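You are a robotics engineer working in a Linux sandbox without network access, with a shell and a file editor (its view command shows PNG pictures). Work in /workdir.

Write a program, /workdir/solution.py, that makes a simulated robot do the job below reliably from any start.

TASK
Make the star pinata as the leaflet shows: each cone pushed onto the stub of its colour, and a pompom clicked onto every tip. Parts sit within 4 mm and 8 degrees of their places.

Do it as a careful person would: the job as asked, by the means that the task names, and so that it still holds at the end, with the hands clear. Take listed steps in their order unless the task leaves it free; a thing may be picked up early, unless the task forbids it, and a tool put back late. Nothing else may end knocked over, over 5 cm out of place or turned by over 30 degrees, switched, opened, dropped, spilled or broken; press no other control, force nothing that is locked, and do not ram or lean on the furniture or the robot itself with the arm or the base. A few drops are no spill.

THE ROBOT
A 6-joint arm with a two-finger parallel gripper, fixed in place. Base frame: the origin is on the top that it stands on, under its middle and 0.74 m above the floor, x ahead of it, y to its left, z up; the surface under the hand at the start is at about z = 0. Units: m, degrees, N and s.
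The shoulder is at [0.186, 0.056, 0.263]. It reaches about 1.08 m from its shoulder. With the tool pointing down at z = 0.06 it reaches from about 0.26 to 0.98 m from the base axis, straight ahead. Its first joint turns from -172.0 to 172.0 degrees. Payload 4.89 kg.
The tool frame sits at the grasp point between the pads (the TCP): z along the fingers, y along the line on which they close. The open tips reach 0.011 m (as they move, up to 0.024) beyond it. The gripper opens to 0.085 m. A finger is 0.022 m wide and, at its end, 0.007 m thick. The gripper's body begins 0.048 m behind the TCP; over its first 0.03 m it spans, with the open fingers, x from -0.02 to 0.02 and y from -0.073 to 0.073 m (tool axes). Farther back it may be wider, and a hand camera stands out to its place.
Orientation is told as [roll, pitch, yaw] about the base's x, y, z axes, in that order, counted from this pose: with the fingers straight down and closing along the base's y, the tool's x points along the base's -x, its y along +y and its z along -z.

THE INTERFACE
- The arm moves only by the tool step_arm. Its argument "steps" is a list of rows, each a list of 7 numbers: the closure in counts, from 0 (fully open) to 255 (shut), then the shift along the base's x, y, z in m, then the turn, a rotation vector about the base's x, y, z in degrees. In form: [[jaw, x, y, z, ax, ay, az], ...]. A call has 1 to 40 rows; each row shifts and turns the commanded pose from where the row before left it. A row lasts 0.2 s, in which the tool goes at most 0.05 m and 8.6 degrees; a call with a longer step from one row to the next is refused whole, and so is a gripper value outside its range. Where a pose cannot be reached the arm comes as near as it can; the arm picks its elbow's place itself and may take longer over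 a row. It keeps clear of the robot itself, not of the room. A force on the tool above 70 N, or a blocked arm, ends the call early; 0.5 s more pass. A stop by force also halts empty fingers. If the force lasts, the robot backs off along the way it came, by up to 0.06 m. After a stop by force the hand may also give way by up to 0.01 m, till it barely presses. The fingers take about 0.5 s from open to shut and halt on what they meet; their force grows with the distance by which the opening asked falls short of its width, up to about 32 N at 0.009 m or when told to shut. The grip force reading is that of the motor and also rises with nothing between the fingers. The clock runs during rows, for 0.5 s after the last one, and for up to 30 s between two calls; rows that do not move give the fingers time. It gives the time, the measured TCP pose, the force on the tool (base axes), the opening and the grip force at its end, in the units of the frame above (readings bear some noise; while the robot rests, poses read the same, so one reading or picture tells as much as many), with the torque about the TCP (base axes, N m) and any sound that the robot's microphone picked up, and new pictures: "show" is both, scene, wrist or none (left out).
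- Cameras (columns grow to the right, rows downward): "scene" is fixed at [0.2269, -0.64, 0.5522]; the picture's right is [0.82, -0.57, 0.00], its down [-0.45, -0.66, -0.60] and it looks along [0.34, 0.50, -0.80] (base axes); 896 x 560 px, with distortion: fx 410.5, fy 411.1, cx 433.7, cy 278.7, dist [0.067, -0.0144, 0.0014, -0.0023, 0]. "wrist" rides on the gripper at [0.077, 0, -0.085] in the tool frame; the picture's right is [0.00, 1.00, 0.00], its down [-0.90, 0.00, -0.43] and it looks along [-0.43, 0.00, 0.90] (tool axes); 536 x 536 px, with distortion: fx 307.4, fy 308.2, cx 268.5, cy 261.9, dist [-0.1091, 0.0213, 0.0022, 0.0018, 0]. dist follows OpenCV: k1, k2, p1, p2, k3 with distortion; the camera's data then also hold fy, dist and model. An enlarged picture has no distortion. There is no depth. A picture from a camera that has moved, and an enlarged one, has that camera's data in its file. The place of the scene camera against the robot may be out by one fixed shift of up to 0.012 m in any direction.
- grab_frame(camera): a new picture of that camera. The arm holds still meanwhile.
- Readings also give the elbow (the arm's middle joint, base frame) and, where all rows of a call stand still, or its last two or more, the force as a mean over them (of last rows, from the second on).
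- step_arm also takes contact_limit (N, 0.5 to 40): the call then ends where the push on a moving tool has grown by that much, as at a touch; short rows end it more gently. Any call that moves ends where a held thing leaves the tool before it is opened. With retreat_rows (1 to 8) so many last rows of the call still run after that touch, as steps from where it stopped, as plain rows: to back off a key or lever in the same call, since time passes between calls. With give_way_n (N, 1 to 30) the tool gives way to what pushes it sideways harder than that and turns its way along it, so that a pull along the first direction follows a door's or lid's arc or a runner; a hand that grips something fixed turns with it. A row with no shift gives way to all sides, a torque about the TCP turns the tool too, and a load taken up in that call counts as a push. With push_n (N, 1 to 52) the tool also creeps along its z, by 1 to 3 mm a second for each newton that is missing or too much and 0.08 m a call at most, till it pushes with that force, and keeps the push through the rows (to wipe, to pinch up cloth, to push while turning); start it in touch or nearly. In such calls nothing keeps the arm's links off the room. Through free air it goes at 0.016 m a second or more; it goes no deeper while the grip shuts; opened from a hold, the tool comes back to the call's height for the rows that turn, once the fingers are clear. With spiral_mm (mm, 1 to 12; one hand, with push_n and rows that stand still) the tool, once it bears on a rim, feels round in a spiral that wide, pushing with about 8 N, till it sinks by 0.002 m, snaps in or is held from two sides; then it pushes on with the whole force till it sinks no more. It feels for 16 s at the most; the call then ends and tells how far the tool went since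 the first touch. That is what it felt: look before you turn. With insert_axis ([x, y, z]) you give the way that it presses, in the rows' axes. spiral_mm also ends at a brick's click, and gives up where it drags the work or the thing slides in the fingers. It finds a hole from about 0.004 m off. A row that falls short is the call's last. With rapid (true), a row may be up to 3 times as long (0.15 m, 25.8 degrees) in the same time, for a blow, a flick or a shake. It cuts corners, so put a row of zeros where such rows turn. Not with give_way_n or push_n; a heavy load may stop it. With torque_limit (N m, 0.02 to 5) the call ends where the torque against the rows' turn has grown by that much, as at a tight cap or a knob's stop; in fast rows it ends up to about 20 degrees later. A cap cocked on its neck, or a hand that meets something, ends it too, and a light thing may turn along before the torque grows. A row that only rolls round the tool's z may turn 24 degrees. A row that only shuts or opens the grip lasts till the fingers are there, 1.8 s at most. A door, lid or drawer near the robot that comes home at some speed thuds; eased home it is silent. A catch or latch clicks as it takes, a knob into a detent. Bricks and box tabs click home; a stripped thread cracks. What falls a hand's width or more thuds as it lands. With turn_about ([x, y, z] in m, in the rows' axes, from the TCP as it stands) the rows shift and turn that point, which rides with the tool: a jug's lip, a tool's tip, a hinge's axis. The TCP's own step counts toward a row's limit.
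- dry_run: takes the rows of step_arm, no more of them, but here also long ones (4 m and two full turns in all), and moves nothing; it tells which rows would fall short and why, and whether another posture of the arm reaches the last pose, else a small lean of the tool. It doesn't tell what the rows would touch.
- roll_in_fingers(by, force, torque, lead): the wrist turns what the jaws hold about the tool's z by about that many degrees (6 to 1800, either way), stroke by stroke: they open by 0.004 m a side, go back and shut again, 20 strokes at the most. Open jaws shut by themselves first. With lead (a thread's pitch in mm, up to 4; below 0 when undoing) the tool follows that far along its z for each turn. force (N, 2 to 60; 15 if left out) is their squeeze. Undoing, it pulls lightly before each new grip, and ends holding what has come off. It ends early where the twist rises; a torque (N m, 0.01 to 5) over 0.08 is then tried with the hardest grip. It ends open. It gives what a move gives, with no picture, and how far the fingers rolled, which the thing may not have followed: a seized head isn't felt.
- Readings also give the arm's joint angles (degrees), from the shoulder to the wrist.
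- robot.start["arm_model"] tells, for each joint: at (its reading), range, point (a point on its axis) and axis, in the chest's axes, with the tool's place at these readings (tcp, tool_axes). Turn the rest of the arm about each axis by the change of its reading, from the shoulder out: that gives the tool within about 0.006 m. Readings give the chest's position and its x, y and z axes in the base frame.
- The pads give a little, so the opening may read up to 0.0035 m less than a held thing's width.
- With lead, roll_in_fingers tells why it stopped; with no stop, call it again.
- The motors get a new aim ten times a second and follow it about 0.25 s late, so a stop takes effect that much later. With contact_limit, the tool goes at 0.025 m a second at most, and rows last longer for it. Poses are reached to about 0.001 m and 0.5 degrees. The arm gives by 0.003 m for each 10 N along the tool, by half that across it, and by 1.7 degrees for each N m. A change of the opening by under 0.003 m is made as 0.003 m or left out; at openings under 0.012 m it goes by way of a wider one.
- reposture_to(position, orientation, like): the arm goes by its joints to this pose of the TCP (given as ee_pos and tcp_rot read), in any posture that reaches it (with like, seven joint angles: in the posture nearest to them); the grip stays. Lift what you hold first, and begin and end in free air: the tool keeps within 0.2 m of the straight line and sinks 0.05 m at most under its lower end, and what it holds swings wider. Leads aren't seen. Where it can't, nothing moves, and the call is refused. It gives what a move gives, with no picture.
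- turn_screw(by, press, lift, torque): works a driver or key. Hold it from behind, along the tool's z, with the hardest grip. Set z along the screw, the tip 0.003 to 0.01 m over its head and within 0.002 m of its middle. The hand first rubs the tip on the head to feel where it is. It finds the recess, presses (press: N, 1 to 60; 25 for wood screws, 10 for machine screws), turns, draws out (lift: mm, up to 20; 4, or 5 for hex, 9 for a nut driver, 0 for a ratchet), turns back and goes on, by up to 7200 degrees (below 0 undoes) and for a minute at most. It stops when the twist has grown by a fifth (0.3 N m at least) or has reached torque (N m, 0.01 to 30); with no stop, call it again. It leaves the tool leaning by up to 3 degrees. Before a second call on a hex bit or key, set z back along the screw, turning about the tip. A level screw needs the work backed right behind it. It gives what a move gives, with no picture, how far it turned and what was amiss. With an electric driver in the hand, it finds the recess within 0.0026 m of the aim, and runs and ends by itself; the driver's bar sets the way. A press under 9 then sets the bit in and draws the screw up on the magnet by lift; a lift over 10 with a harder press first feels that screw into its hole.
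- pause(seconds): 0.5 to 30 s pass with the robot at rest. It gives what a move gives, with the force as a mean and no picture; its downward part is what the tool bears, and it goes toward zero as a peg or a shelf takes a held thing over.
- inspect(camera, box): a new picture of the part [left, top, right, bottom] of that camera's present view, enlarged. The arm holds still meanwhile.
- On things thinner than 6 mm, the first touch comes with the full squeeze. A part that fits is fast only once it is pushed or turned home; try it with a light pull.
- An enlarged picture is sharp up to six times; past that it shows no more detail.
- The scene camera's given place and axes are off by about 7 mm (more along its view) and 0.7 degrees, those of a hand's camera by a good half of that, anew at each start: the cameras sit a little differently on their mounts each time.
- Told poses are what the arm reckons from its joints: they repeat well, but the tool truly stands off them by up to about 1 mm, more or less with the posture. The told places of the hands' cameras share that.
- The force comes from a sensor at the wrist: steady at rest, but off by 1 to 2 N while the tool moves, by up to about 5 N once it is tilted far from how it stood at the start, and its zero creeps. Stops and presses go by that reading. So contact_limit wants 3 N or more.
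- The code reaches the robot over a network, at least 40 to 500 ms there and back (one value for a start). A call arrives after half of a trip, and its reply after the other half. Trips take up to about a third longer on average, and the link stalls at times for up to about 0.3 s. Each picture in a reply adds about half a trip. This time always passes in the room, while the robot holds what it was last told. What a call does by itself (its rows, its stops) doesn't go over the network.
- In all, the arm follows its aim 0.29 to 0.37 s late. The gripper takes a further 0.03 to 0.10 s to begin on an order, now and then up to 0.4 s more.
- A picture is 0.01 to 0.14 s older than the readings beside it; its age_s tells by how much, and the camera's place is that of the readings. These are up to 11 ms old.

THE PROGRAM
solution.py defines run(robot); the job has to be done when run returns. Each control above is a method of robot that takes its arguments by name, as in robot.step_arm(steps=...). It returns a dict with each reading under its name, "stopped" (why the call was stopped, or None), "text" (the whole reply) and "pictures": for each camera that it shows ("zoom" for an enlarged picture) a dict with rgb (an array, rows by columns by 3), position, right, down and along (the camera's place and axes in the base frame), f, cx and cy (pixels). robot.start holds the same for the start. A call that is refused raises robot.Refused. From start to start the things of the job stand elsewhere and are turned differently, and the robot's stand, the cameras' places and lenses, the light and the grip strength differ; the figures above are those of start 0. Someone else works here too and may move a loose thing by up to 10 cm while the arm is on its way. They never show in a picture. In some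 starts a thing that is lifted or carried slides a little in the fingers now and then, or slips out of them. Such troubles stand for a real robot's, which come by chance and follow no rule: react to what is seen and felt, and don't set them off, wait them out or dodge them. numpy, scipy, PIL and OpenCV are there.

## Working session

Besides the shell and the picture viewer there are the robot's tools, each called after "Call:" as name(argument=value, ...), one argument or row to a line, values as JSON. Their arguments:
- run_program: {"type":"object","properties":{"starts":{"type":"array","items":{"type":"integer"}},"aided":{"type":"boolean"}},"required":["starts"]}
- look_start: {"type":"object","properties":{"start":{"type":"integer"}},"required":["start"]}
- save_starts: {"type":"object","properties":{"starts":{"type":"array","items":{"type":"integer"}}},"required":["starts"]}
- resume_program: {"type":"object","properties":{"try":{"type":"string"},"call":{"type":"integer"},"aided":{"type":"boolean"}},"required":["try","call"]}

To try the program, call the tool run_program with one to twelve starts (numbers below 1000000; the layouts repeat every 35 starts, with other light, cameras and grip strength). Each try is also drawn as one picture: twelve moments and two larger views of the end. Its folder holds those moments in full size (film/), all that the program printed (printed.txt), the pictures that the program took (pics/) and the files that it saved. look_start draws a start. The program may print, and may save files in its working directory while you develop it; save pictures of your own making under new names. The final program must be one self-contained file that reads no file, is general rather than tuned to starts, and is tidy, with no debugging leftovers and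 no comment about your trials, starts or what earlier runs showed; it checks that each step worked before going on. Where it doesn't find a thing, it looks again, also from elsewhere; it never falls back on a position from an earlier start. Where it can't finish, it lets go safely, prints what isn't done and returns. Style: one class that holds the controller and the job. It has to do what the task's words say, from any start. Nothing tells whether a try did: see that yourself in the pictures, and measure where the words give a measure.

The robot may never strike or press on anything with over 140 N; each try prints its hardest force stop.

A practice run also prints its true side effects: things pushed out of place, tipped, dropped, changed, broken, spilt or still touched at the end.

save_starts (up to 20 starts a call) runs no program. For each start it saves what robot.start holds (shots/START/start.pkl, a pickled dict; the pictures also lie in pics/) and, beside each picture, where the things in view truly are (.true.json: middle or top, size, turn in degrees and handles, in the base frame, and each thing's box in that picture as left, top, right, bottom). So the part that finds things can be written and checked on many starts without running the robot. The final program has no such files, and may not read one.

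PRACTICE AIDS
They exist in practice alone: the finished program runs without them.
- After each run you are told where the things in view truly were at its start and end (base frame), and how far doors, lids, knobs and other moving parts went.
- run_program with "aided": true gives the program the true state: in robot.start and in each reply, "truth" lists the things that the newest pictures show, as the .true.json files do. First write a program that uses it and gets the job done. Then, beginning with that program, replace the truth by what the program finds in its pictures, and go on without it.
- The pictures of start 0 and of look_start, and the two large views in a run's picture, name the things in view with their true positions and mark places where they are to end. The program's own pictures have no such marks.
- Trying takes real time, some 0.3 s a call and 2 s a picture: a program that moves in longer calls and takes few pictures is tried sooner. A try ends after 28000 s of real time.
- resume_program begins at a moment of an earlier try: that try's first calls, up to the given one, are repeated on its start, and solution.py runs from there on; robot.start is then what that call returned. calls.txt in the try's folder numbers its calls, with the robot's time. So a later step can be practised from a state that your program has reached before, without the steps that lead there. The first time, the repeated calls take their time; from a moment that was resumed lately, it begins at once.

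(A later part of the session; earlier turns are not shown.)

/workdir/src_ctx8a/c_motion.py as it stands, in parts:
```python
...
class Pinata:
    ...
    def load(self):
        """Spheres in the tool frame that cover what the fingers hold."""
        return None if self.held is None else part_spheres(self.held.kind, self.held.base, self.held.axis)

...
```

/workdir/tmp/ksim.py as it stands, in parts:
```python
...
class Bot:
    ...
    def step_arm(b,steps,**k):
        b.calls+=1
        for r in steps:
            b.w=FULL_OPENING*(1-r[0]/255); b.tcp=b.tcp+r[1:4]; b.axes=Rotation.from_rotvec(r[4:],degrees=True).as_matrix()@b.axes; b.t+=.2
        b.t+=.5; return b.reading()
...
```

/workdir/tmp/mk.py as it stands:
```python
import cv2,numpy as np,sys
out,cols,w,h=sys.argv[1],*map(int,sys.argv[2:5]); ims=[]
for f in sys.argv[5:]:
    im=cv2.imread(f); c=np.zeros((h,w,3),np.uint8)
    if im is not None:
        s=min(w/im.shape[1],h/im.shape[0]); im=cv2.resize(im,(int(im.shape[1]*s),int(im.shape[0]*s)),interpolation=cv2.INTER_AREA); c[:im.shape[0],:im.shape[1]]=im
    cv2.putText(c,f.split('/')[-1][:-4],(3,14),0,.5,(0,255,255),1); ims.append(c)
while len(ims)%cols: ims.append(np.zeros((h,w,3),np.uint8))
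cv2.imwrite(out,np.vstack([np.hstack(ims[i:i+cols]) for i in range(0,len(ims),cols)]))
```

Call:
resume_program(
  try="032_start33",
  call=311,
)

```text
start 33: the program ran to its end; ended at 532 s after 14 calls; force stops 0; side effects: pn yellow broken; picture: runs/035_start33/film.png
truly, at the start (base frame, m): pinata ball middle [0.502, -0.273, 0.092], turned -102.0 degrees; red cone middle [0.734, -0.297, 0.05], turned -154.0 degrees; yellow cone middle [0.379, -0.328, 0.05], turned -7.0 degrees; blue cone middle [0.876, -0.252, 0.05], turned -83.0 degrees; orange cone middle [0.261, -0.531, 0.05], turned 99.0 degrees; green cone middle [0.964, -0.489, 0.05], turned -60.0 degrees; purple cone middle [0.35, -0.248, 0.05], turned -166.0 degrees; pink cone middle [0.631, -0.463, 0.05], turned -61.0 degrees; gold rosette middle [0.415, -0.462, 0.005], turned 61.0 degrees; white pompom middle [0.348, -0.554, 0.013], turned -27.0 degrees; white pompom middle [0.13, -0.455, 0.013], turned -35.0 degrees; white pompom middle [0.218, -0.469, 0.013], turned -164.0 degrees; white pompom middle [0.537, -0.547, 0.013], turned 53.0 degrees; white pompom middle [0.791, -0.442, 0.013], turned -23.0 degrees; white pompom middle [0.814, -0.302, 0.013], turned -120.0 degrees; white pompom middle [0.855, -0.476, 0.013], turned -37.0 degrees
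truly, at the end (base frame, m): pinata ball middle [0.542, -0.314, 0.092], turned -122.0 degrees; red cone middle [0.488, -0.404, 0.117], turned -27.0 degrees; yellow cone middle [0.379, -0.327, 0.05], turned -6.0 degrees; blue cone middle [0.876, -0.252, 0.05], turned -83.0 degrees; green cone middle [0.493, -0.222, 0.117], turned 28.0 degrees; purple cone middle [0.437, -0.311, 0.117], turned 106.0 degrees; pink cone middle [0.631, -0.463, 0.05], turned -61.0 degrees; gold rosette middle [0.415, -0.462, 0.005], turned 61.0 degrees; white pompom middle [0.348, -0.554, 0.013], turned -27.0 degrees; white pompom middle [0.13, -0.455, 0.013], turned -35.0 degrees; white pompom middle [0.218, -0.469, 0.013], turned -164.0 degrees; white pompom middle [0.537, -0.547, 0.013], turned 53.0 degrees; white pompom middle [0.791, -0.442, 0.013], turned -23.0 degrees; white pompom middle [0.814, -0.302, 0.013], turned -120.0 degrees; white pompom middle [0.855, -0.476, 0.013], turned -37.0 degrees; leaflet middle [0.507, -0.009, 0.133], turned -8.0 degrees
0.0380 j141 -> 0.0380 0.1 crack [-1.1, -1.2, 2.6] t 518.2
p -> 0.0380 0.0  [-1.1, -0.9, 2.7] t 519.5
p -> 0.0380 0.1  [-1.1, -0.9, 2.8] t 520.6
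p -> 0.0380 0.0  [-1.2, -1.1, 2.5] t 521.8
0.0340 j153 -> 0.0357 5.7  [-1.1, -1.1, 2.8] t 523.7
p -> 0.0357 5.9  [-1.0, -1.2, 2.9] t 524.9
0.0300 j165 -> 0.0344 21.7  [-1.3, -0.9, 3.1] t 526.7
p -> 0.0344 21.7  [-1.1, -1.1, 2.9] t 528.0
0.0000 j255 -> 0.0296 35.2  [-1.3, -1.0, 3.0] t 529.2
p -> 0.0296 34.3  [-1.2, -1.1, 3.1] t 530.3
0.0580 j82 -> 0.0575 0.0  [-1.2, -1.0, 2.4] t 531.8
```

```bash
cd /workdir && python tmp/mk.py tmp/a.png 3 450 450 runs/035_start33/{a,b,c}.png
```

```text
(no output)
```

View /workdir/tmp/a.png

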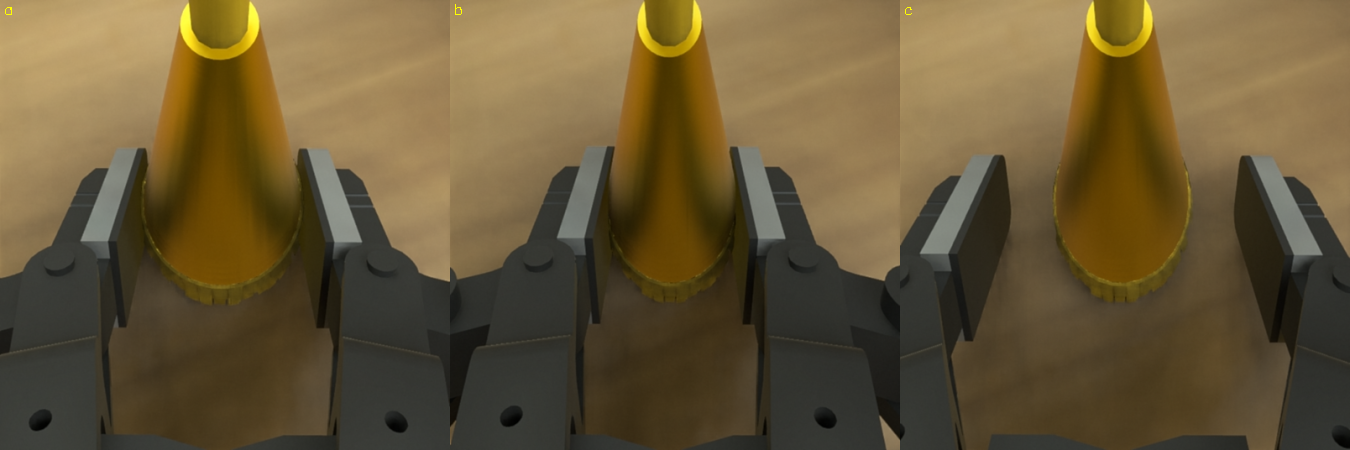

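```bash
cd /workdir && cat > solution.py <<'E'
import numpy as np, cv2
def run(robot):
    R=[robot.start]
    def g(w,d=(0,0,0,0,0,0),n=1,**k):
        R[0]=robot.step_arm(steps=[[round(255*(1-w/.0853)),*d]]*n,**k); return R[0]
    def rot(a):
        g(.058,(0,0,0,0,0,a),turn_about=[.3779-R[0]['ee_pos'][0],-.3282-R[0]['ee_pos'][1],0])
    out=[]
    def test(tag):
        t=R[0]['time']; r=g(.038); out.append('%s:%.1f/%.1f(%.1f)%s'%(tag,1e3*r['gripper_width'],r['grip_force'],r['time']-t,r.get('heard',''))); bad=r['grip_force']<1; g(.058); return bad
    rot(4); a=4
    while a<34 and not test(a): rot(2); a+=2
    print(' '.join(out),R[0]['tcp_rot'])
E
```

```text
(no output)
```

Call:
resume_program(
  try="032_start33",
  call=311,
)

```text
start 33: the program ran to its end; ended at 572 s after 46 calls; force stops 0; side effects: none; picture: runs/036_start33/film.png
truly, at the start (base frame, m): pinata ball middle [0.502, -0.273, 0.092], turned -102.0 degrees; red cone middle [0.734, -0.297, 0.05], turned -154.0 degrees; yellow cone middle [0.379, -0.328, 0.05], turned -7.0 degrees; blue cone middle [0.876, -0.252, 0.05], turned -83.0 degrees; orange cone middle [0.261, -0.531, 0.05], turned 99.0 degrees; green cone middle [0.964, -0.489, 0.05], turned -60.0 degrees; purple cone middle [0.35, -0.248, 0.05], turned -166.0 degrees; pink cone middle [0.631, -0.463, 0.05], turned -61.0 degrees; gold rosette middle [0.415, -0.462, 0.005], turned 61.0 degrees; white pompom middle [0.348, -0.554, 0.013], turned -27.0 degrees; white pompom middle [0.13, -0.455, 0.013], turned -35.0 degrees; white pompom middle [0.218, -0.469, 0.013], turned -164.0 degrees; white pompom middle [0.537, -0.547, 0.013], turned 53.0 degrees; white pompom middle [0.791, -0.442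, 0.013], turned -23.0 degrees; white pompom middle [0.814, -0.302, 0.013], turned -120.0 degrees; white pompom middle [0.855, -0.476, 0.013], turned -37.0 degrees
truly, at the end (base frame, m): pinata ball middle [0.542, -0.314, 0.092], turned -122.0 degrees; red cone middle [0.488, -0.404, 0.117], turned -27.0 degrees; yellow cone middle [0.377, -0.325, 0.05], turned -7.0 degrees; blue cone middle [0.876, -0.252, 0.05], turned -83.0 degrees; orange cone middle [0.261, -0.531, 0.05], turned 99.0 degrees; green cone middle [0.493, -0.222, 0.117], turned 28.0 degrees; purple cone middle [0.437, -0.311, 0.117], turned 106.0 degrees; pink cone middle [0.631, -0.463, 0.05], turned -61.0 degrees; white pompom middle [0.348, -0.554, 0.013], turned -27.0 degrees; white pompom middle [0.537, -0.547, 0.013], turned 53.0 degrees; white pompom middle [0.791, -0.442, 0.013], turned -23.0 degrees; white pompom middle [0.814, -0.302, 0.013], turned -120.0 degrees; white pompom middle [0.855, -0.476, 0.013], turned -37.0 degrees; leaflet middle [0.507, -0.009, 0.133], turned -8.0 degrees
4:39.7/8.6(2.1) 6:39.9/6.2(1.2) 8:39.9/9.7(1.4) 10:39.9/10.0(1.4) 12:39.9/10.5(1.5) 14:39.9/9.9(1.2) 16:39.9/10.6(1.2) 18:39.9/10.2(1.4) 20:39.9/9.8(1.4) 22:39.7/10.4(1.4) 24:39.7/7.5(1.8) 26:39.7/4.2(1.1) 28:39.3/4.0(1.2) 30:39.7/4.6(1.2) 32:39.7/5.0(1.2) [0.1, 51.8, -76.4]
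```

```bash
cd /workdir && cat > tmp/gx.py <<'E'
import numpy as np, cv2
def setup(robot):
    R=[robot.start]; out=[]; P0=np.array(robot.start['ee_pos']); F=np.array([np.cos(np.radians(69.7)),np.sin(np.radians(69.7)),0]); S=np.array([-F[1],F[0],0]); st={'d':np.zeros(3)}
    def g(w,d=(0,0,0,0,0,0),n=1,**k):
        R[0]=robot.step_arm(steps=[[round(255*(1-w/.0853)),*d]]*n,**k); return R[0]
    def rot(a):
        g(.058,(0,0,0,0,0,a),turn_about=[.3779-R[0]['ee_pos'][0],-.3282-R[0]['ee_pos'][1],0])
    def at(f,u,s=0):
        d=(f*F+s*S+[0,0,u])*1e-3; g(.058,(*(d-st['d']),0,0,0)); st['d']=d
    def test(tag,w=.038):
        t=R[0]['time']; r=g(w); out.append('%s:%.1f/%.1f(%.1f)%s'%(tag,1e3*r['gripper_width'],r['grip_force'],r['time']-t,r.get('heard',''))); bad=r['grip_force']<1 or r.get('heard'); g(.058); return bad
    return g,rot,at,test,out
E
cat tmp/gx.py - > solution.py <<'E'
def run(robot):
    g,rot,at,test,out=setup(robot)
    for f,u in [(6,0),(6,4),(4,4),(4,0),(0,6),(2,4),(0,4),(2,2),(2,0),(-2,0),(-2,2),(0,2),(0,0),(0,0),(0,0)]:
        at(f,u)
        if test((f,u)): break
    print(' '.join(out))
E
```

```text
(no output)
```

Call:
resume_program(
  try="032_start33",
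  call=311,
)

```text
start 33: the program ran to its end; ended at 520 s after 3 calls; force stops 0; side effects: pn yellow broken; picture: runs/037_start33/film.png
truly, at the start (base frame, m): pinata ball middle [0.502, -0.273, 0.092], turned -102.0 degrees; red cone middle [0.734, -0.297, 0.05], turned -154.0 degrees; yellow cone middle [0.379, -0.328, 0.05], turned -7.0 degrees; blue cone middle [0.876, -0.252, 0.05], turned -83.0 degrees; orange cone middle [0.261, -0.531, 0.05], turned 99.0 degrees; green cone middle [0.964, -0.489, 0.05], turned -60.0 degrees; purple cone middle [0.35, -0.248, 0.05], turned -166.0 degrees; pink cone middle [0.631, -0.463, 0.05], turned -61.0 degrees; gold rosette middle [0.415, -0.462, 0.005], turned 61.0 degrees; white pompom middle [0.348, -0.554, 0.013], turned -27.0 degrees; white pompom middle [0.13, -0.455, 0.013], turned -35.0 degrees; white pompom middle [0.218, -0.469, 0.013], turned -164.0 degrees; white pompom middle [0.537, -0.547, 0.013], turned 53.0 degrees; white pompom middle [0.791, -0.442, 0.013], turned -23.0 degrees; white pompom middle [0.814, -0.302, 0.013], turned -120.0 degrees; white pompom middle [0.855, -0.476, 0.013], turned -37.0 degrees
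truly, at the end (base frame, m): pinata ball middle [0.542, -0.314, 0.092], turned -122.0 degrees; red cone middle [0.488, -0.404, 0.117], turned -27.0 degrees; yellow cone middle [0.379, -0.328, 0.05], turned -6.0 degrees; blue cone middle [0.876, -0.252, 0.05], turned -83.0 degrees; orange cone middle [0.261, -0.531, 0.05], turned 99.0 degrees; green cone middle [0.493, -0.222, 0.117], turned 28.0 degrees; purple cone middle [0.437, -0.311, 0.117], turned 106.0 degrees; pink cone middle [0.631, -0.463, 0.05], turned -61.0 degrees; gold rosette middle [0.415, -0.462, 0.005], turned 61.0 degrees; white pompom middle [0.348, -0.554, 0.013], turned -27.0 degrees; white pompom middle [0.13, -0.455, 0.013], turned -35.0 degrees; white pompom middle [0.218, -0.469, 0.013], turned -164.0 degrees; white pompom middle [0.537, -0.547, 0.013], turned 53.0 degrees; white pompom middle [0.791, -0.442, 0.013], turned -23.0 degrees; white pompom middle [0.814, -0.302, 0.013], turned -120.0 degrees; white pompom middle [0.855, -0.476, 0.013], turned -37.0 degrees
(6, 0):39.7/0.0(1.8)crack
```

```bash
cd /workdir && cat tmp/gx.py - > solution.py <<'E'
def run(robot):
    g,rot,at,test,out=setup(robot)
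    a=0; bad=False
    for b in (8,30,28,31,27,29):
        while a!=b: d=int(np.clip(b-a,-8,8)); rot(d); a+=d
        bad=test(a)
        if bad: break
    for w in (.037,.036,.035,.034,.033,.032,.031,.030,.028,0):
        if bad or test('w%.3f'%w,w): break
    print(' '.join(out))
E
```

```text
(no output)
```

Call:
resume_program(
  try="032_start33",
  call=311,
)

```text
start 33: the program ran to its end; ended at 526 s after 8 calls; force stops 0; side effects: pn yellow broken; picture: runs/038_start33/film.png
truly, at the start (base frame, m): pinata ball middle [0.502, -0.273, 0.092], turned -102.0 degrees; red cone middle [0.734, -0.297, 0.05], turned -154.0 degrees; yellow cone middle [0.379, -0.328, 0.05], turned -7.0 degrees; blue cone middle [0.876, -0.252, 0.05], turned -83.0 degrees; orange cone middle [0.261, -0.531, 0.05], turned 99.0 degrees; green cone middle [0.964, -0.489, 0.05], turned -60.0 degrees; purple cone middle [0.35, -0.248, 0.05], turned -166.0 degrees; pink cone middle [0.631, -0.463, 0.05], turned -61.0 degrees; gold rosette middle [0.415, -0.462, 0.005], turned 61.0 degrees; white pompom middle [0.348, -0.554, 0.013], turned -27.0 degrees; white pompom middle [0.13, -0.455, 0.013], turned -35.0 degrees; white pompom middle [0.218, -0.469, 0.013], turned -164.0 degrees; white pompom middle [0.537, -0.547, 0.013], turned 53.0 degrees; white pompom middle [0.791, -0.442, 0.013], turned -23.0 degrees; white pompom middle [0.814, -0.302, 0.013], turned -120.0 degrees; white pompom middle [0.855, -0.476, 0.013], turned -37.0 degrees
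truly, at the end (base frame, m): pinata ball middle [0.542, -0.314, 0.092], turned -122.0 degrees; red cone middle [0.488, -0.404, 0.117], turned -27.0 degrees; yellow cone middle [0.379, -0.327, 0.05], turned -6.0 degrees; blue cone middle [0.876, -0.252, 0.05], turned -83.0 degrees; orange cone middle [0.261, -0.531, 0.05], turned 99.0 degrees; green cone middle [0.493, -0.222, 0.117], turned 28.0 degrees; purple cone middle [0.437, -0.311, 0.117], turned 106.0 degrees; pink cone middle [0.631, -0.463, 0.05], turned -61.0 degrees; white pompom middle [0.348, -0.554, 0.013], turned -27.0 degrees; white pompom middle [0.537, -0.547, 0.013], turned 53.0 degrees; white pompom middle [0.791, -0.442, 0.013], turned -23.0 degrees; white pompom middle [0.814, -0.302, 0.013], turned -120.0 degrees; white pompom middle [0.855, -0.476, 0.013], turned -37.0 degrees; leaflet middle [0.507, -0.009, 0.133], turned -8.0 degrees
8:39.9/9.4(1.4) 30:39.3/0.0(2.0)crack
```

```bash
cd /workdir && cat tmp/gx.py - > solution.py <<'E'
def run(robot):
    g,rot,at,test,out=setup(robot)
    rot(7); rot(7)
    for w in (.038,.037,.036,.035,.034,.033,.032,.031,.030,.028,0):
        if test('w%.3f'%w,w): break
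    print(' '.join(out))
E
```

```text
(no output)
```

Call:
resume_program(
  try="032_start33",
  call=311,
)

```text
start 33: the program ran to its end; ended at 534 s after 14 calls; force stops 0; side effects: pn yellow broken; picture: runs/039_start33/film.png
truly, at the start (base frame, m): pinata ball middle [0.502, -0.273, 0.092], turned -102.0 degrees; red cone middle [0.734, -0.297, 0.05], turned -154.0 degrees; yellow cone middle [0.379, -0.328, 0.05], turned -7.0 degrees; blue cone middle [0.876, -0.252, 0.05], turned -83.0 degrees; orange cone middle [0.261, -0.531, 0.05], turned 99.0 degrees; green cone middle [0.964, -0.489, 0.05], turned -60.0 degrees; purple cone middle [0.35, -0.248, 0.05], turned -166.0 degrees; pink cone middle [0.631, -0.463, 0.05], turned -61.0 degrees; gold rosette middle [0.415, -0.462, 0.005], turned 61.0 degrees; white pompom middle [0.348, -0.554, 0.013], turned -27.0 degrees; white pompom middle [0.13, -0.455, 0.013], turned -35.0 degrees; white pompom middle [0.218, -0.469, 0.013], turned -164.0 degrees; white pompom middle [0.537, -0.547, 0.013], turned 53.0 degrees; white pompom middle [0.791, -0.442, 0.013], turned -23.0 degrees; white pompom middle [0.814, -0.302, 0.013], turned -120.0 degrees; white pompom middle [0.855, -0.476, 0.013], turned -37.0 degrees
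truly, at the end (base frame, m): pinata ball middle [0.542, -0.314, 0.092], turned -122.0 degrees; red cone middle [0.488, -0.404, 0.117], turned -27.0 degrees; yellow cone middle [0.379, -0.325, 0.05], turned -7.0 degrees; blue cone middle [0.876, -0.252, 0.05], turned -83.0 degrees; orange cone middle [0.261, -0.531, 0.05], turned 99.0 degrees; green cone middle [0.493, -0.222, 0.117], turned 28.0 degrees; purple cone middle [0.437, -0.311, 0.117], turned 106.0 degrees; pink cone middle [0.631, -0.463, 0.05], turned -61.0 degrees; gold rosette middle [0.415, -0.462, 0.005], turned 61.0 degrees; white pompom middle [0.218, -0.469, 0.013], turned -164.0 degrees; white pompom middle [0.537, -0.547, 0.013], turned 53.0 degrees; white pompom middle [0.791, -0.442, 0.013], turned -23.0 degrees; white pompom middle [0.814, -0.302, 0.013], turned -120.0 degrees; white pompom middle [0.855, -0.476, 0.013], turned -37.0 degrees; leaflet middle [0.507, -0.009, 0.133], turned -8.0 degrees
w0.038:39.9/10.2(1.2) w0.037:39.9/15.9(1.2) w0.036:39.7/18.8(1.4) w0.035:38.4/19.6(1.1) w0.034:38.4/20.4(1.2) w0.033:36.3/19.0(1.9)crack
```

```bash
cd /workdir && cat > solution.py <<'E'
import numpy as np
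def run(robot):
    out=[]; T=[robot.start['time']]
    def g(js,d=(0,0,0,0,0,0)):
        r=robot.step_arm(steps=[[j,*d] for j in js]); out.append('%s:%.1f/%.1f(%.1f)%s'%(js[-1] if len(js)==1 else '%d..%d'%(js[0],js[-1]),1e3*r['gripper_width'],r['grip_force'],r['time']-T[0],r.get('heard',''))); T[0]=r['time']; return r
    for j in (84,86,88,90,92,94,96,98,103,108,113,110,107): g([j])
    print(' '.join(out)); out.clear()
    g([82]); g(list(range(83,96))); g([82]); g(list(range(83,100))); g([82]); g(list(range(84,104,2))); g([125])
    print(' '.join(out)); out.clear()
    g(list(range(126,142)));
    for i in range(2): g([141])
    print(' '.join(out)); out.clear()
E
```

```text
(no output)
```

Call:
resume_program(
  try="032_start33",
  call=311,
)

```text
start 33: the program ran to its end; ended at 553 s after 23 calls; force stops 0; side effects: pn yellow is still touched; picture: runs/040_start33/film.png
truly, at the start (base frame, m): pinata ball middle [0.502, -0.273, 0.092], turned -102.0 degrees; red cone middle [0.734, -0.297, 0.05], turned -154.0 degrees; yellow cone middle [0.379, -0.328, 0.05], turned -7.0 degrees; blue cone middle [0.876, -0.252, 0.05], turned -83.0 degrees; orange cone middle [0.261, -0.531, 0.05], turned 99.0 degrees; green cone middle [0.964, -0.489, 0.05], turned -60.0 degrees; purple cone middle [0.35, -0.248, 0.05], turned -166.0 degrees; pink cone middle [0.631, -0.463, 0.05], turned -61.0 degrees; gold rosette middle [0.415, -0.462, 0.005], turned 61.0 degrees; white pompom middle [0.348, -0.554, 0.013], turned -27.0 degrees; white pompom middle [0.13, -0.455, 0.013], turned -35.0 degrees; white pompom middle [0.218, -0.469, 0.013], turned -164.0 degrees; white pompom middle [0.537, -0.547, 0.013], turned 53.0 degrees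; white pompom middle [0.791, -0.442, 0.013], turned -23.0 degrees; white pompom middle [0.814, -0.302, 0.013], turned -120.0 degrees; white pompom middle [0.855, -0.476, 0.013], turned -37.0 degrees
truly, at the end (base frame, m): pinata ball middle [0.542, -0.314, 0.092], turned -122.0 degrees; red cone middle [0.488, -0.404, 0.117], turned -27.0 degrees; yellow cone middle [0.379, -0.328, 0.05], turned -7.0 degrees; blue cone middle [0.876, -0.252, 0.05], turned -83.0 degrees; green cone middle [0.493, -0.222, 0.117], turned 28.0 degrees; purple cone middle [0.437, -0.311, 0.117], turned 106.0 degrees; pink cone middle [0.631, -0.463, 0.05], turned -61.0 degrees; gold rosette middle [0.415, -0.462, 0.005], turned 61.0 degrees; white pompom middle [0.348, -0.554, 0.013], turned -27.0 degrees; white pompom middle [0.13, -0.455, 0.013], turned -35.0 degrees; white pompom middle [0.218, -0.469, 0.013], turned -164.0 degrees; white pompom middle [0.537, -0.547, 0.013], turned 53.0 degrees; white pompom middle [0.791, -0.442, 0.013], turned -23.0 degrees; white pompom middle [0.814, -0.302, 0.013], turned -120.0 degrees; white pompom middle [0.855, -0.476, 0.013], turned -37.0 degrees; leaflet middle [0.507, -0.009, 0.133], turned -8.0 degrees
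84:57.1/0.1(1.0) 86:57.1/0.0(1.1) 88:57.1/0.0(1.0) 90:54.4/0.0(1.6) 92:54.4/0.0(1.0) 94:54.4/0.0(1.0) 96:54.4/0.1(1.0) 98:54.4/0.0(1.0) 103:51.2/0.1(1.0) 108:48.3/0.0(1.7) 113:48.3/0.1(1.0) 110:48.3/0.1(1.0) 107:48.3/0.1(1.0)
82:58.4/0.1(1.1) 83..95:55.2/0.1(3.4) 82:58.4/0.0(1.1) 83..99:52.5/0.1(4.2) 82:58.4/0.0(1.2) 84..102:52.5/0.1(2.8) 125:43.3/0.1(1.2)
126..141:39.3/6.5(4.6) 141:39.3/6.6(1.0) 141:39.3/6.2(1.0)
```

```bash
cd /workdir && cat > solution.py <<'E'
import numpy as np
def run(robot):
    out=[]; T=[robot.start['time']]
    def g(j,say=True):
        r=robot.step_arm(steps=[[j,0,0,0,0,0,0]]); say and out.append('%s:%.1f/%.1f(%.1f)%s'%(j,1e3*r['gripper_width'],r['grip_force'],r['time']-T[0],r.get('heard',''))); T[0]=r['time']; return r
    for a,b in [(132,141),(132,141),(133,142),(134,143),(135,144),(136,145),(137,146),(131,141),(130,141),(132,143),(132,145),(128,141),(125,141),(125,141),(82,141),(82,141),(82,143),(82,145)]:
        g(a); r=g(b); out.append('|'); g(82,False)
        if r['grip_force']<1 or r.get('heard'): break
    print(' '.join(out))
E
```

```text
(no output)
```

Call:
resume_program(
  try="032_start33",
  call=311,
)

```text
start 33: the program ran to its end; ended at 524 s after 6 calls; force stops 0; side effects: pn yellow broken; picture: runs/041_start33/film.png
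truly, at the start (base frame, m): pinata ball middle [0.502, -0.273, 0.092], turned -102.0 degrees; red cone middle [0.734, -0.297, 0.05], turned -154.0 degrees; yellow cone middle [0.379, -0.328, 0.05], turned -7.0 degrees; blue cone middle [0.876, -0.252, 0.05], turned -83.0 degrees; orange cone middle [0.261, -0.531, 0.05], turned 99.0 degrees; green cone middle [0.964, -0.489, 0.05], turned -60.0 degrees; purple cone middle [0.35, -0.248, 0.05], turned -166.0 degrees; pink cone middle [0.631, -0.463, 0.05], turned -61.0 degrees; gold rosette middle [0.415, -0.462, 0.005], turned 61.0 degrees; white pompom middle [0.348, -0.554, 0.013], turned -27.0 degrees; white pompom middle [0.13, -0.455, 0.013], turned -35.0 degrees; white pompom middle [0.218, -0.469, 0.013], turned -164.0 degrees; white pompom middle [0.537, -0.547, 0.013], turned 53.0 degrees; white pompom middle [0.791, -0.442, 0.013], turned -23.0 degrees; white pompom middle [0.814, -0.302, 0.013], turned -120.0 degrees; white pompom middle [0.855, -0.476, 0.013], turned -37.0 degrees
truly, at the end (base frame, m): pinata ball middle [0.542, -0.314, 0.092], turned -122.0 degrees; red cone middle [0.488, -0.404, 0.117], turned -27.0 degrees; yellow cone middle [0.379, -0.328, 0.05], turned -7.0 degrees; blue cone middle [0.876, -0.252, 0.05], turned -83.0 degrees; green cone middle [0.493, -0.222, 0.117], turned 28.0 degrees; purple cone middle [0.437, -0.311, 0.117], turned 106.0 degrees; pink cone middle [0.631, -0.463, 0.05], turned -61.0 degrees; gold rosette middle [0.415, -0.462, 0.005], turned 61.0 degrees; white pompom middle [0.348, -0.554, 0.013], turned -27.0 degrees; white pompom middle [0.13, -0.455, 0.013], turned -35.0 degrees; white pompom middle [0.218, -0.469, 0.013], turned -164.0 degrees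; white pompom middle [0.537, -0.547, 0.013], turned 53.0 degrees; white pompom middle [0.791, -0.442, 0.013], turned -23.0 degrees; white pompom middle [0.814, -0.302, 0.013], turned -120.0 degrees; white pompom middle [0.855, -0.476, 0.013], turned -37.0 degrees; leaflet middle [0.507, -0.009, 0.133], turned -8.0 degrees
132:41.2/0.1(1.2) 141:36.7/33.1(1.0) | 132:40.7/0.0(1.3) 141:38.0/0.0(1.6) |
```

```bash
cd /workdir && cat > solution.py <<'E'
import numpy as np
def run(robot):
    out=[]; T=[robot.start['time']]
    def g(j,say=True):
        r=robot.step_arm(steps=[[j,0,0,0,0,0,0]]); say and out.append('%s:%.1f/%.1f(%.1f)%s'%(j,1e3*r['gripper_width'],r['grip_force'],r['time']-T[0],r.get('heard',''))); T[0]=r['time']; return r
    for b in [144]*6+[146]*4+[143]*8+[142]*8+[141]*8+[140]*5:
        r=g(b); g(82,False)
        if r['grip_force']<1 or r.get('heard'): break
    print(' '.join(out))
E
```

```text
(no output)
```

Call:
resume_program(
  try="032_start33",
  call=311,
)

```text
start 33: the program ran to its end; ended at 620 s after 78 calls; force stops 0; side effects: none; picture: runs/042_start33/film.png
truly, at the start (base frame, m): pinata ball middle [0.502, -0.273, 0.092], turned -102.0 degrees; red cone middle [0.734, -0.297, 0.05], turned -154.0 degrees; yellow cone middle [0.379, -0.328, 0.05], turned -7.0 degrees; blue cone middle [0.876, -0.252, 0.05], turned -83.0 degrees; orange cone middle [0.261, -0.531, 0.05], turned 99.0 degrees; green cone middle [0.964, -0.489, 0.05], turned -60.0 degrees; purple cone middle [0.35, -0.248, 0.05], turned -166.0 degrees; pink cone middle [0.631, -0.463, 0.05], turned -61.0 degrees; gold rosette middle [0.415, -0.462, 0.005], turned 61.0 degrees; white pompom middle [0.348, -0.554, 0.013],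 turned -27.0 degrees; white pompom middle [0.13, -0.455, 0.013], turned -35.0 degrees; white pompom middle [0.218, -0.469, 0.013], turned -164.0 degrees; white pompom middle [0.537, -0.547, 0.013], turned 53.0 degrees; white pompom middle [0.791, -0.442, 0.013], turned -23.0 degrees; white pompom middle [0.814, -0.302, 0.013], turned -120.0 degrees; white pompom middle [0.855, -0.476, 0.013], turned -37.0 degrees
truly, at the end (base frame, m): pinata ball middle [0.542, -0.314, 0.092], turned -122.0 degrees; red cone middle [0.488, -0.404, 0.117], turned -27.0 degrees; yellow cone middle [0.381, -0.322, 0.05], turned -5.0 degrees; blue cone middle [0.876, -0.252, 0.05], turned -83.0 degrees; green cone middle [0.493, -0.222, 0.117], turned 28.0 degrees; purple cone middle [0.437, -0.311, 0.117], turned 106.0 degrees; pink cone middle [0.631, -0.463, 0.05], turned -61.0 degrees; gold rosette middle [0.415, -0.462, 0.005], turned 61.0 degrees; white pompom middle [0.348, -0.554, 0.013], turned -27.0 degrees; white pompom middle [0.13, -0.455, 0.013], turned -35.0 degrees; white pompom middle [0.218, -0.469, 0.013], turned -164.0 degrees; white pompom middle [0.537, -0.547, 0.013], turned 53.0 degrees; white pompom middle [0.791, -0.442, 0.013], turned -23.0 degrees; white pompom middle [0.814, -0.302, 0.013], turned -120.0 degrees; white pompom middle [0.855, -0.476, 0.013], turned -37.0 degrees; leaflet middle [0.507, -0.009, 0.133], turned -8.0 degrees
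144:38.9/9.3(1.4) 144:38.9/9.2(1.4) 144:38.9/10.1(1.3) 144:38.9/10.8(1.4) 144:38.9/9.6(1.6) 144:38.9/9.2(1.4) 146:38.9/11.4(1.2) 146:38.9/11.5(1.2) 146:38.9/11.6(1.1) 146:38.9/11.5(1.9) 143:39.3/6.3(1.2) 143:38.9/9.5(1.4) 143:39.3/5.9(1.2) 143:38.9/9.7(1.4) 143:39.3/4.9(1.2) 143:38.9/9.2(1.4) 143:38.9/8.5(1.8) 143:38.9/10.3(1.1) 142:39.3/5.7(1.2) 142:38.9/7.7(1.8) 142:39.3/5.0(1.3) 142:39.3/5.9(1.9) 142:39.3/4.8(1.9) 142:39.3/5.4(1.9) 142:39.3/5.5(2.1) 142:39.3/5.8(1.8) 141:39.3/4.9(1.2) 141:39.3/3.9(1.2) 141:39.3/4.7(1.2) 141:39.3/4.5(1.2) 141:39.3/3.8(1.3) 141:39.3/4.1(1.2) 141:39.3/3.9(1.2) 141:39.3/4.5(1.2) 140:39.3/4.4(1.2) 140:39.3/4.3(1.2) 140:39.3/3.7(1.2) 140:39.3/3.9(1.2) 140:39.3/3.6(1.2)
```

```bash
cd /workdir && cat > tmp/gy.py <<'E'
import numpy as np
def trial(robot,js,deltas):
    out=[]; R=[robot.start]; F=np.array([np.cos(np.radians(69.7)),np.sin(np.radians(69.7)),0]); sign=1
    def g(j,d=(0,0,0,0,0,0),**k):
        t=R[0]['time']; R[0]=r=robot.step_arm(steps=[[j,*d]],**k); return '%.1f/%.0f%s%s'%(1e3*r['gripper_width'],r['grip_force'],'*'*(r['time']-t>1.7),r.get('heard',''))
    g(144); 
    for j in js:
        out=[]
        for d in deltas:
            g(110); sign=-sign; g(82,(*(0.00013*F),0,0,sign*d),turn_about=(0.0093*F).tolist()); out.append('%.1f:'%d+g(j))
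            if R[0]['grip_force']<1 or R[0]['grip_force']>20 or R[0].get('heard'): print(j,*out); return
        print(j,*out)
E
cat tmp/gy.py - > solution.py <<'E'
def run(robot): trial(robot,[144,144,144,143,143,142,142,141,141,141],[.6,1,1.3,1.6,1.9,2.2,2.6,3,3.5,4])
E
```

```text
(no output)
```

Call:
resume_program(
  try="032_start33",
  call=311,
)

```text
start 33: the program ran to its end; ended at 746 s after 175 calls; force stops 0; side effects: pn yellow broken; picture: runs/043_start33/film.png
truly, at the start (base frame, m): pinata ball middle [0.502, -0.273, 0.092], turned -102.0 degrees; red cone middle [0.734, -0.297, 0.05], turned -154.0 degrees; yellow cone middle [0.379, -0.328, 0.05], turned -7.0 degrees; blue cone middle [0.876, -0.252, 0.05], turned -83.0 degrees; orange cone middle [0.261, -0.531, 0.05], turned 99.0 degrees; green cone middle [0.964, -0.489, 0.05], turned -60.0 degrees; purple cone middle [0.35, -0.248, 0.05], turned -166.0 degrees; pink cone middle [0.631, -0.463, 0.05], turned -61.0 degrees; gold rosette middle [0.415, -0.462, 0.005], turned 61.0 degrees; white pompom middle [0.348, -0.554, 0.013], turned -27.0 degrees; white pompom middle [0.13, -0.455, 0.013], turned -35.0 degrees; white pompom middle [0.218, -0.469, 0.013], turned -164.0 degrees; white pompom middle [0.537, -0.547, 0.013], turned 53.0 degrees; white pompom middle [0.791, -0.442, 0.013], turned -23.0 degrees; white pompom middle [0.814, -0.302, 0.013], turned -120.0 degrees; white pompom middle [0.855, -0.476, 0.013], turned -37.0 degrees
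truly, at the end (base frame, m): pinata ball middle [0.542, -0.314, 0.092], turned -122.0 degrees; red cone middle [0.488, -0.404, 0.117], turned -27.0 degrees; yellow cone middle [0.38, -0.316, 0.05], turned 5.0 degrees; blue cone middle [0.876, -0.252, 0.05], turned -83.0 degrees; orange cone middle [0.261, -0.531, 0.05], turned 99.0 degrees; green cone middle [0.493, -0.222, 0.117], turned 28.0 degrees; purple cone middle [0.437, -0.311, 0.117], turned 106.0 degrees; pink cone middle [0.631, -0.463, 0.05], turned -61.0 degrees; gold rosette middle [0.415, -0.462, 0.005], turned 61.0 degrees; white pompom middle [0.348, -0.554, 0.013], turned -27.0 degrees; white pompom middle [0.218, -0.469, 0.013], turned -164.0 degrees; white pompom middle [0.537, -0.547, 0.013], turned 53.0 degrees; white pompom middle [0.791, -0.442, 0.013], turned -23.0 degrees; white pompom middle [0.814, -0.302, 0.013], turned -120.0 degrees; white pompom middle [0.855, -0.476, 0.013], turned -37.0 degrees; leaflet middle [0.507, -0.009, 0.133], turned -8.0 degrees
144 0.6:38.9/9 1.0:39.3/10 1.3:38.9/10 1.6:38.9/10 1.9:38.9/10 2.2:39.3/9 2.6:38.9/11 3.0:39.3/10 3.5:38.9/9 4.0:39.3/10
144 0.6:39.3/8 1.0:39.3/8 1.3:39.3/8 1.6:39.3/10 1.9:38.9/8 2.2:39.3/9 2.6:38.9/8 3.0:39.3/9 3.5:39.3/8 4.0:39.3/9
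144 0.6:39.3/8 1.0:39.3/9 1.3:39.3/8 1.6:39.3/9 1.9:38.9/8 2.2:39.3/8 2.6:38.9/9 3.0:39.3/9 3.5:39.3/9 4.0:39.3/9
143 0.6:38.9/10 1.0:39.3/6 1.3:38.9/9 1.6:39.3/6 1.9:38.9/9 2.2:38.9/10 2.6:39.3/6 3.0:38.9/10 3.5:39.3/6 4.0:39.3/8
143 0.6:38.9/9 1.0:39.3/6 1.3:38.9/10 1.6:39.3/6 1.9:38.9/10 2.2:39.3/6 2.6:38.9/9 3.0:39.3/9 3.5:38.9/10 4.0:39.3/11
142 0.6:39.3/6 1.0:39.3/6* 1.3:39.3/6* 1.6:39.3/6* 1.9:38.9/7 2.2:39.3/5 2.6:39.3/6* 3.0:37.2/0*crack
```

```bash
cd /workdir && for r in runs/02[46]_* runs/03[12]_*; do echo -n "${r#runs/}: "; grep -h "pick ->" $r/log.txt | awk -F'[(,)]' '$2>0.035 && $2<0.045 {printf "%.1f/%.0f ", $2*1000,$3}'; echo -n " || ";  grep -h "pick ->" $r/log.txt | awk -F'[(,)]' '$2>0.045 {printf "%.1f/%.0f ", $2*1000,$3}';  grep -h "pick ->" $r/log.txt | awk -F'[(,)]' '$2<0.03 {printf "%.1f/%.0f ", $2*1000,$3}' | cut -c1-40; done; python - <<'E'
import pickle
print([pickle.load(open(f'/workdir/shots/{i}/start.pkl','rb'))['gripper_width'] for i in range(35)])
E
```

```text
024_start0: 40.0/10 39.6/10 39.2/7 40.0/9 39.6/10 39.2/8 40.0/11  || 54.7/31 23.7/19 23.9/19 23.9/19 23.7/18 23.7/18 
024_start1: 40.1/11 40.1/11 39.4/9 40.1/11 40.1/11 39.1/8 38.8/8  || 53.7/24 23.5/18 23.5/18 24.1/18 23.5/18 23.5/18 
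024_start2: 40.0/13 38.7/8 39.7/11 40.0/13 40.0/15 38.7/10 40.0/12  || 54.7/28 24.0/16 23.7/19 23.7/17 24.0/19 24.0/16 
024_start3: 39.6/10 39.2/10 40.0/11 38.9/9 39.6/10 40.0/13 39.2/8  || 54.0/33 23.8/18 24.1/17 24.1/18 24.1/18 23.8/18 
024_start4: 40.3/9 39.5/7 39.5/6 39.5/7 39.5/9 39.1/7 39.1/6  || 54.7/23 23.6/18 23.6/18 23.9/17 23.6/17 23.6/18 
024_start6: 40.0/13 40.0/12 40.0/11 39.2/8 40.0/14 38.9/10 40.0/14  || 54.9/39 24.1/20 23.5/19 24.1/19 24.1/17 23.5/20 
026_start40: 40.0/10 40.0/12 39.2/9 39.2/8 40.4/11 40.0/11 40.0/9  || 53.2/27 23.6/18 23.6/19 23.6/18 23.6/18 23.6/19 
026_start42: 40.0/12 40.0/10 40.0/12 39.6/10 39.2/10 40.0/13 40.0/12 40.0/10  || 54.7/26 23.9/16 23.6/16 23.6/18 23.9/16 23.6/17 
026_start43: 40.0/16 39.7/13 39.2/12 40.0/15 40.0/15 40.0/15 40.0/15  || 54.8/40 24.0/20 24.0/20 24.0/24 24.0/20 23.5/20 
026_start44: 39.3/9 40.0/12 40.0/13 39.3/10 39.3/10 40.0/12 38.7/9  || 53.2/22 23.7/18 24.1/18 24.1/18 24.1/18 24.1/18 
026_start45: 40.0/9  || 026_start46: 38.9/10 39.6/17 38.4/11 38.9/12 39.1/14 38.9/11 38.9/11 38.9/11 38.9/10 38.9/12  || 031_start10: 39.3/5 39.3/6 40.5/7 40.5/8 39.9/8 39.6/9 39.9/7 39.9/5 39.3/7 40.5/8  || 54.4/26 24.0/17 23.6/18 23.6/17 24.0/17 23.6/18 
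031_start25: 40.0/6 40.5/7 39.5/6 39.5/6 40.5/6 40.0/6 40.5/8  || 54.8/35 23.5/18 24.0/18 23.5/18 23.5/18 24.0/18 
031_start28: 39.9/7 39.3/8 39.3/5 38.9/10 40.3/5 39.9/8 40.3/7  || 54.4/25 23.9/16 23.9/18 23.9/16 23.9/18 23.5/16 
031_start7: 40.4/7 40.4/5 39.3/6 39.3/6 40.4/6 40.4/4 39.3/5 39.3/6 39.3/6 38.7/7 40.4/5 40.4/5 38.7/7 39.6/6 39.3/7 39.3/4 39.3/6  || 54.9/23 23.7/18 23.7/18 23.7/18 24.1/19 23.7/18 
032_start11: 40.3/6 39.6/6 40.3/5 39.6/4 40.0/7 39.6/7 40.3/6  || 54.7/27 23.8/17 23.8/18 24.1/16 23.8/16 24.1/16 
032_start13: 39.6/6 39.6/6 38.8/8 39.2/6 39.6/6 39.6/9 40.0/7  || 54.8/24 23.6/17 23.6/18 23.6/17 24.0/20 24.0/20 
032_start24: 40.3/6 40.0/5 40.0/7 39.7/6 40.3/6 39.7/6 40.3/6 40.3/5 39.7/5  || 54.1/31 23.7/18 24.0/18 23.7/18 24.0/18 23.7/17 
032_start30: 39.6/6 40.5/6 40.0/6 40.5/8 40.0/7 40.5/6 40.5/6  || 54.7/24 23.9/18 23.7/18 23.9/18 23.7/19 23.7/18 
032_start33: 39.9/10 39.9/7 39.7/6 39.7/9  || 032_start7: 40.4/5 40.0/6 39.3/6 40.4/5 39.3/6 40.4/5 40.4/6 40.4/5 40.4/6 40.0/7 40.4/4 40.0/5 39.3/6 40.0/7  || 54.0/21 23.7/18 23.7/19 23.7/18 24.1/18 23.7/18 
[0.0853, 0.0853, 0.0851, 0.0853, 0.0851, 0.0851, 0.0851, 0.0852, 0.0851, 0.0852, 0.0852, 0.0853, 0.0853, 0.0852, 0.0851, 0.0851, 0.0851, 0.0851, 0.0851, 0.0851, 0.0851, 0.0852, 0.0852, 0.0851, 0.0851, 0.0853, 0.0853, 0.0853, 0.0853, 0.0853, 0.0853, 0.0851, 0.0851, 0.0853, 0.0853]
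```

```bash
cd /workdir && cat runs/026_start46/printed.txt | cut -c1-300; grep -n "pick\|slide\|SETBACK\|fit (" runs/026_start46/log.txt | cut -c1-330 | head -36; grep -n 'shut=' src_ctx5/a_head.py src_ctx7a/a_head.py | cut -c1-150
```

```text
Not finished, as the ball is not to be seen. Not done: cone on orange, rosette on pink, cone on pink, pompom on pink, pompom on green, pompom on purple, pompom on red, pompom on yellow, pompom on blue, pompom on orange
fitted 5 clicked 0 setbacks 30 pics 244 cpu 154
16:[133] pick ('cone', 'green', 'upright', [226.7, -388.1], 43)
19:[146] pick -> (0.0389, 10.2)
20:[146] fit ('cone', 'green')
23:[184]   slide 2.5/20.0 end(h,v) [-1.9, 0.3] 1(0.1,-0.2):1.1(-1.7,-0.7) 2(-0.4,0.5):3.1(-2.0,-0.4) 2(-0.7,-0.2):1.3(-1.6,0.6) 2(-1.0,0.0):3.8(-1.1,1.7) 2(-1.2,-0.3):3.2(1.5,1.3) 2(-2.1,-0.0):1.3(0.9,-0.1) 2(-1.9,0.2):3.5(0.2,-1.4) 3(-1.9,0.3):3.7(0.0,-1.0)
24:[186] SETBACK the cone does not go on ['advance:1577', 'fetch:1595', 'g:1677', 'fit:1443']
27:[192] fit ('cone', 'green')
30:[229]   slide 2.7/20.0 end(h,v) [-1.0, -0.5] 2(0.1,-0.5):2.3(-1.5,-0.2) 2(-0.1,-0.1):2.0(-1.3,-0.4) 3(-0.5,0.1):2.9(-0.8,-0.9) 3(-0.5,0.0):3.4(-1.0,0.7) 3(-1.1,-0.3):1.0(1.8,1.0) 3(-0.9,-0.5):2.8(0.5,1.1) 3(-1.0,-0.5):2.9(0.2,-0.4)
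31:[231] SETBACK the cone does not go on ['advance:1670', 'advance:1573', 'g:1677', 'fit:1443']
34:[237] fit ('cone', 'green')
37:[282]   slide 9.4/20.0 end(h,v) [-0.0, 0.1] 3(-0.0,-0.2):2.7(-1.9,1.5) 3(0.2,0.1):2.1(1.1,0.1) 4(-0.6,0.0):2.8(1.1,-0.3) 4(-0.7,0.0):2.2(0.9,-0.3) 5(0.4,1.1):2.0(0.2,-1.6) 5(0.6,0.6):2.4(0.8,0.3) 5(-0.2,-0.0):1.0(1.6,2.1) 7(0.7,-0.1):0.5(-1.4,-0.2) 9(0.5,-0.0):2.0(-0.9,-0.9) 9(-0.0,0.1):2.8(-0.5,-1.3)
38:[285] SETBACK the cone does not go on ['advance:1670', 'advance:1573', 'g:1677', 'fit:1443']
47:[350] pick ('cone', 'purple', 'upright', [350.2, -874.4], 43)
50:[360] pick -> (0.0396, 16.6)
51:[360] fit ('cone', 'purple')
54:[406]   slide 20.6/20.0 end(h,v) [0.1, 1.5] 3(0.0,0.6):3.1(1.1,1.3) 3(0.0,0.7):3.1(1.2,1.8) 3(0.2,0.6):1.7(-2.5,2.3) 11(-0.3,1.4):0.6(1.1,-1.3) 21(0.1,1.5):3.7(-0.6,0.6)
57:[420] pick ('cone', 'green', 'upright', [213.3, -629.8], 43)
60:[430] pick -> (0.0384, 11.2)
61:[430] fit ('cone', 'green')
64:[466]   slide 2.2/20.0 end(h,v) [0.3, 0.6] 2(0.7,0.7):2.5(-1.5,0.5) 2(-0.3,-0.1):1.2(0.4,1.2) 2(-0.3,0.3):2.6(-0.1,0.6) 2(-0.3,0.3):2.2(-0.1,1.2) 2(0.2,0.5):3.0(-0.1,0.1) 2(0.3,0.6):2.5(-0.1,-0.0)
65:[469] SETBACK the cone does not go on ['advance:1577', 'fetch:1595', 'g:1677', 'fit:1443']
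68:[475] fit ('cone', 'green')
71:[522]   slide 20.5/20.0 end(h,v) [0.0, 0.4] 2(0.2,0.3):2.9(-1.1,1.9) 3(-0.7,0.3):1.5(1.0,-1.0) 6(0.2,0.5):1.0(-0.5,-0.6) 15(-0.6,0.4):1.7(0.4,-1.7) 16(0.1,-0.1):0.5(-1.8,2.8) 18(0.2,0.4):1.0(-0.1,0.4) 21(0.0,0.4):2.6(-0.1,-0.7)
74:[535] pick ('cone', 'red', 'upright', [119.1, -295.4], 52)
77:[547] pick -> (0.0389, 11.9)
78:[547] fit ('cone', 'red')
81:[600]   slide 20.9/20.0 end(h,v) [-0.4, 0.1] 3(-0.0,0.5):1.8(1.2,-0.2) 4(0.0,0.5):3.3(1.6,1.0) 4(-0.2,-0.4):-0.4(-0.2,2.2) 6(1.0,0.0):1.2(-1.8,0.6) 7(0.6,0.5):-0.5(-0.4,-1.4) 8(0.2,0.7):0.9(1.4,-0.7) 11(0.3,0.8):1.5(-0.2,-2.3) 15(0.6,0.4):0.9(-2.1,0.0) 20(-0.3,0.2):0.8(1.4,-0.2) 21(-0.4,0.1):3.3(1.4,0.3)
84:[614] pick ('cone', 'blue', 'upright', [323.1, -87.1], 52)
87:[625] pick -> (0.0391, 14.2)
88:[625] fit ('cone', 'blue')
91:[673]   slide 20.0/20.0 end(h,v) [-0.8, 0.2] 2(-0.2,0.3):1.2(0.7,0.1) 4(0.1,-0.2):-0.6(-0.2,1.5) 6(-0.1,0.1):0.0(-0.4,0.9) 8(0.2,0.2):0.3(-1.4,1.1) 12(-0.7,0.6):0.9(0.4,-0.4) 13(-0.2,0.9):1.3(-0.3,-1.6) 14(-0.9,1.3):1.2(-0.1,-1.5) 17(-0.2,0.5):1.0(-1.2,-1.0) 19(-1.2,0.0):-0.2(0.2,1.0) 20(-0.8,0.2):3.2(-0.9,0.2)
94:[686] pick ('cone', 'orange', 'upright', [307.6, -756.6], 52)
97:[700] pick -> (0.0389, 11.3)
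98:[700] fit ('cone', 'orange')
101:[739]   slide 2.4/20.0 end(h,v) [0.1, 0.7] 2(-0.2,0.0):2.5(1.1,0.2) 2(0.1,0.3):3.3(-1.4,0.2) 2(0.1,0.3):0.6(-1.1,0.3) 2(-0.1,0.2):2.9(1.0,1.7) 2(0.1,0.6):4.6(-0.4,-0.1) 2(0.1,0.7):3.8(0.2,0.1)
102:[741] SETBACK the cone does not go on ['advance:1577', 'fetch:1595', 'g:1677', 'fit:1443']
105:[748] fit ('cone', 'orange')
src_ctx5/a_head.py:53:GRIPS = {"cone": Record(open=0.058, shut=0.038, width=0.041, bite=0.0105, leans=(52, 59, 43, 34, 72, 84)),
src_ctx5/a_head.py:54:         "pompom": Record(open=0.04, shut=0.019, width=0.0235, bite=0.006, leans=(42, 52, 60, 31, 18, 75, 90)),
src_ctx5/a_head.py:55:         "rosette": Record(open=0.072, shut=0.044, width=0.0536, bite=0.004, leans=(0, 12, 24)),
src_ctx5/a_head.py:56:         "ball": Record(open=0.05, shut=0.0, width=0.032, bite=0.016, leans=(0, 15, 30))}
src_ctx7a/a_head.py:53:GRIPS = {"cone": Record(open=0.058, shut=0.038, width=0.041, bite=0.0105, leans=(52, 59, 43, 34, 72, 84)),
src_ctx7a/a_head.py:54:         "pompom": Record(open=0.04, shut=0.019, width=0.0235, bite=0.006, leans=(42, 52, 60, 31, 18, 75, 90)),
src_ctx7a/a_head.py:55:         "rosette": Record(open=0.072, shut=0.044, width=0.0536, bite=0.004, leans=(0, 12, 24)),
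src_ctx7a/a_head.py:56:         "ball": Record(open=0.05, shut=0.0, width=0.032, bite=0.016, leans=(0, 15, 30))}
```

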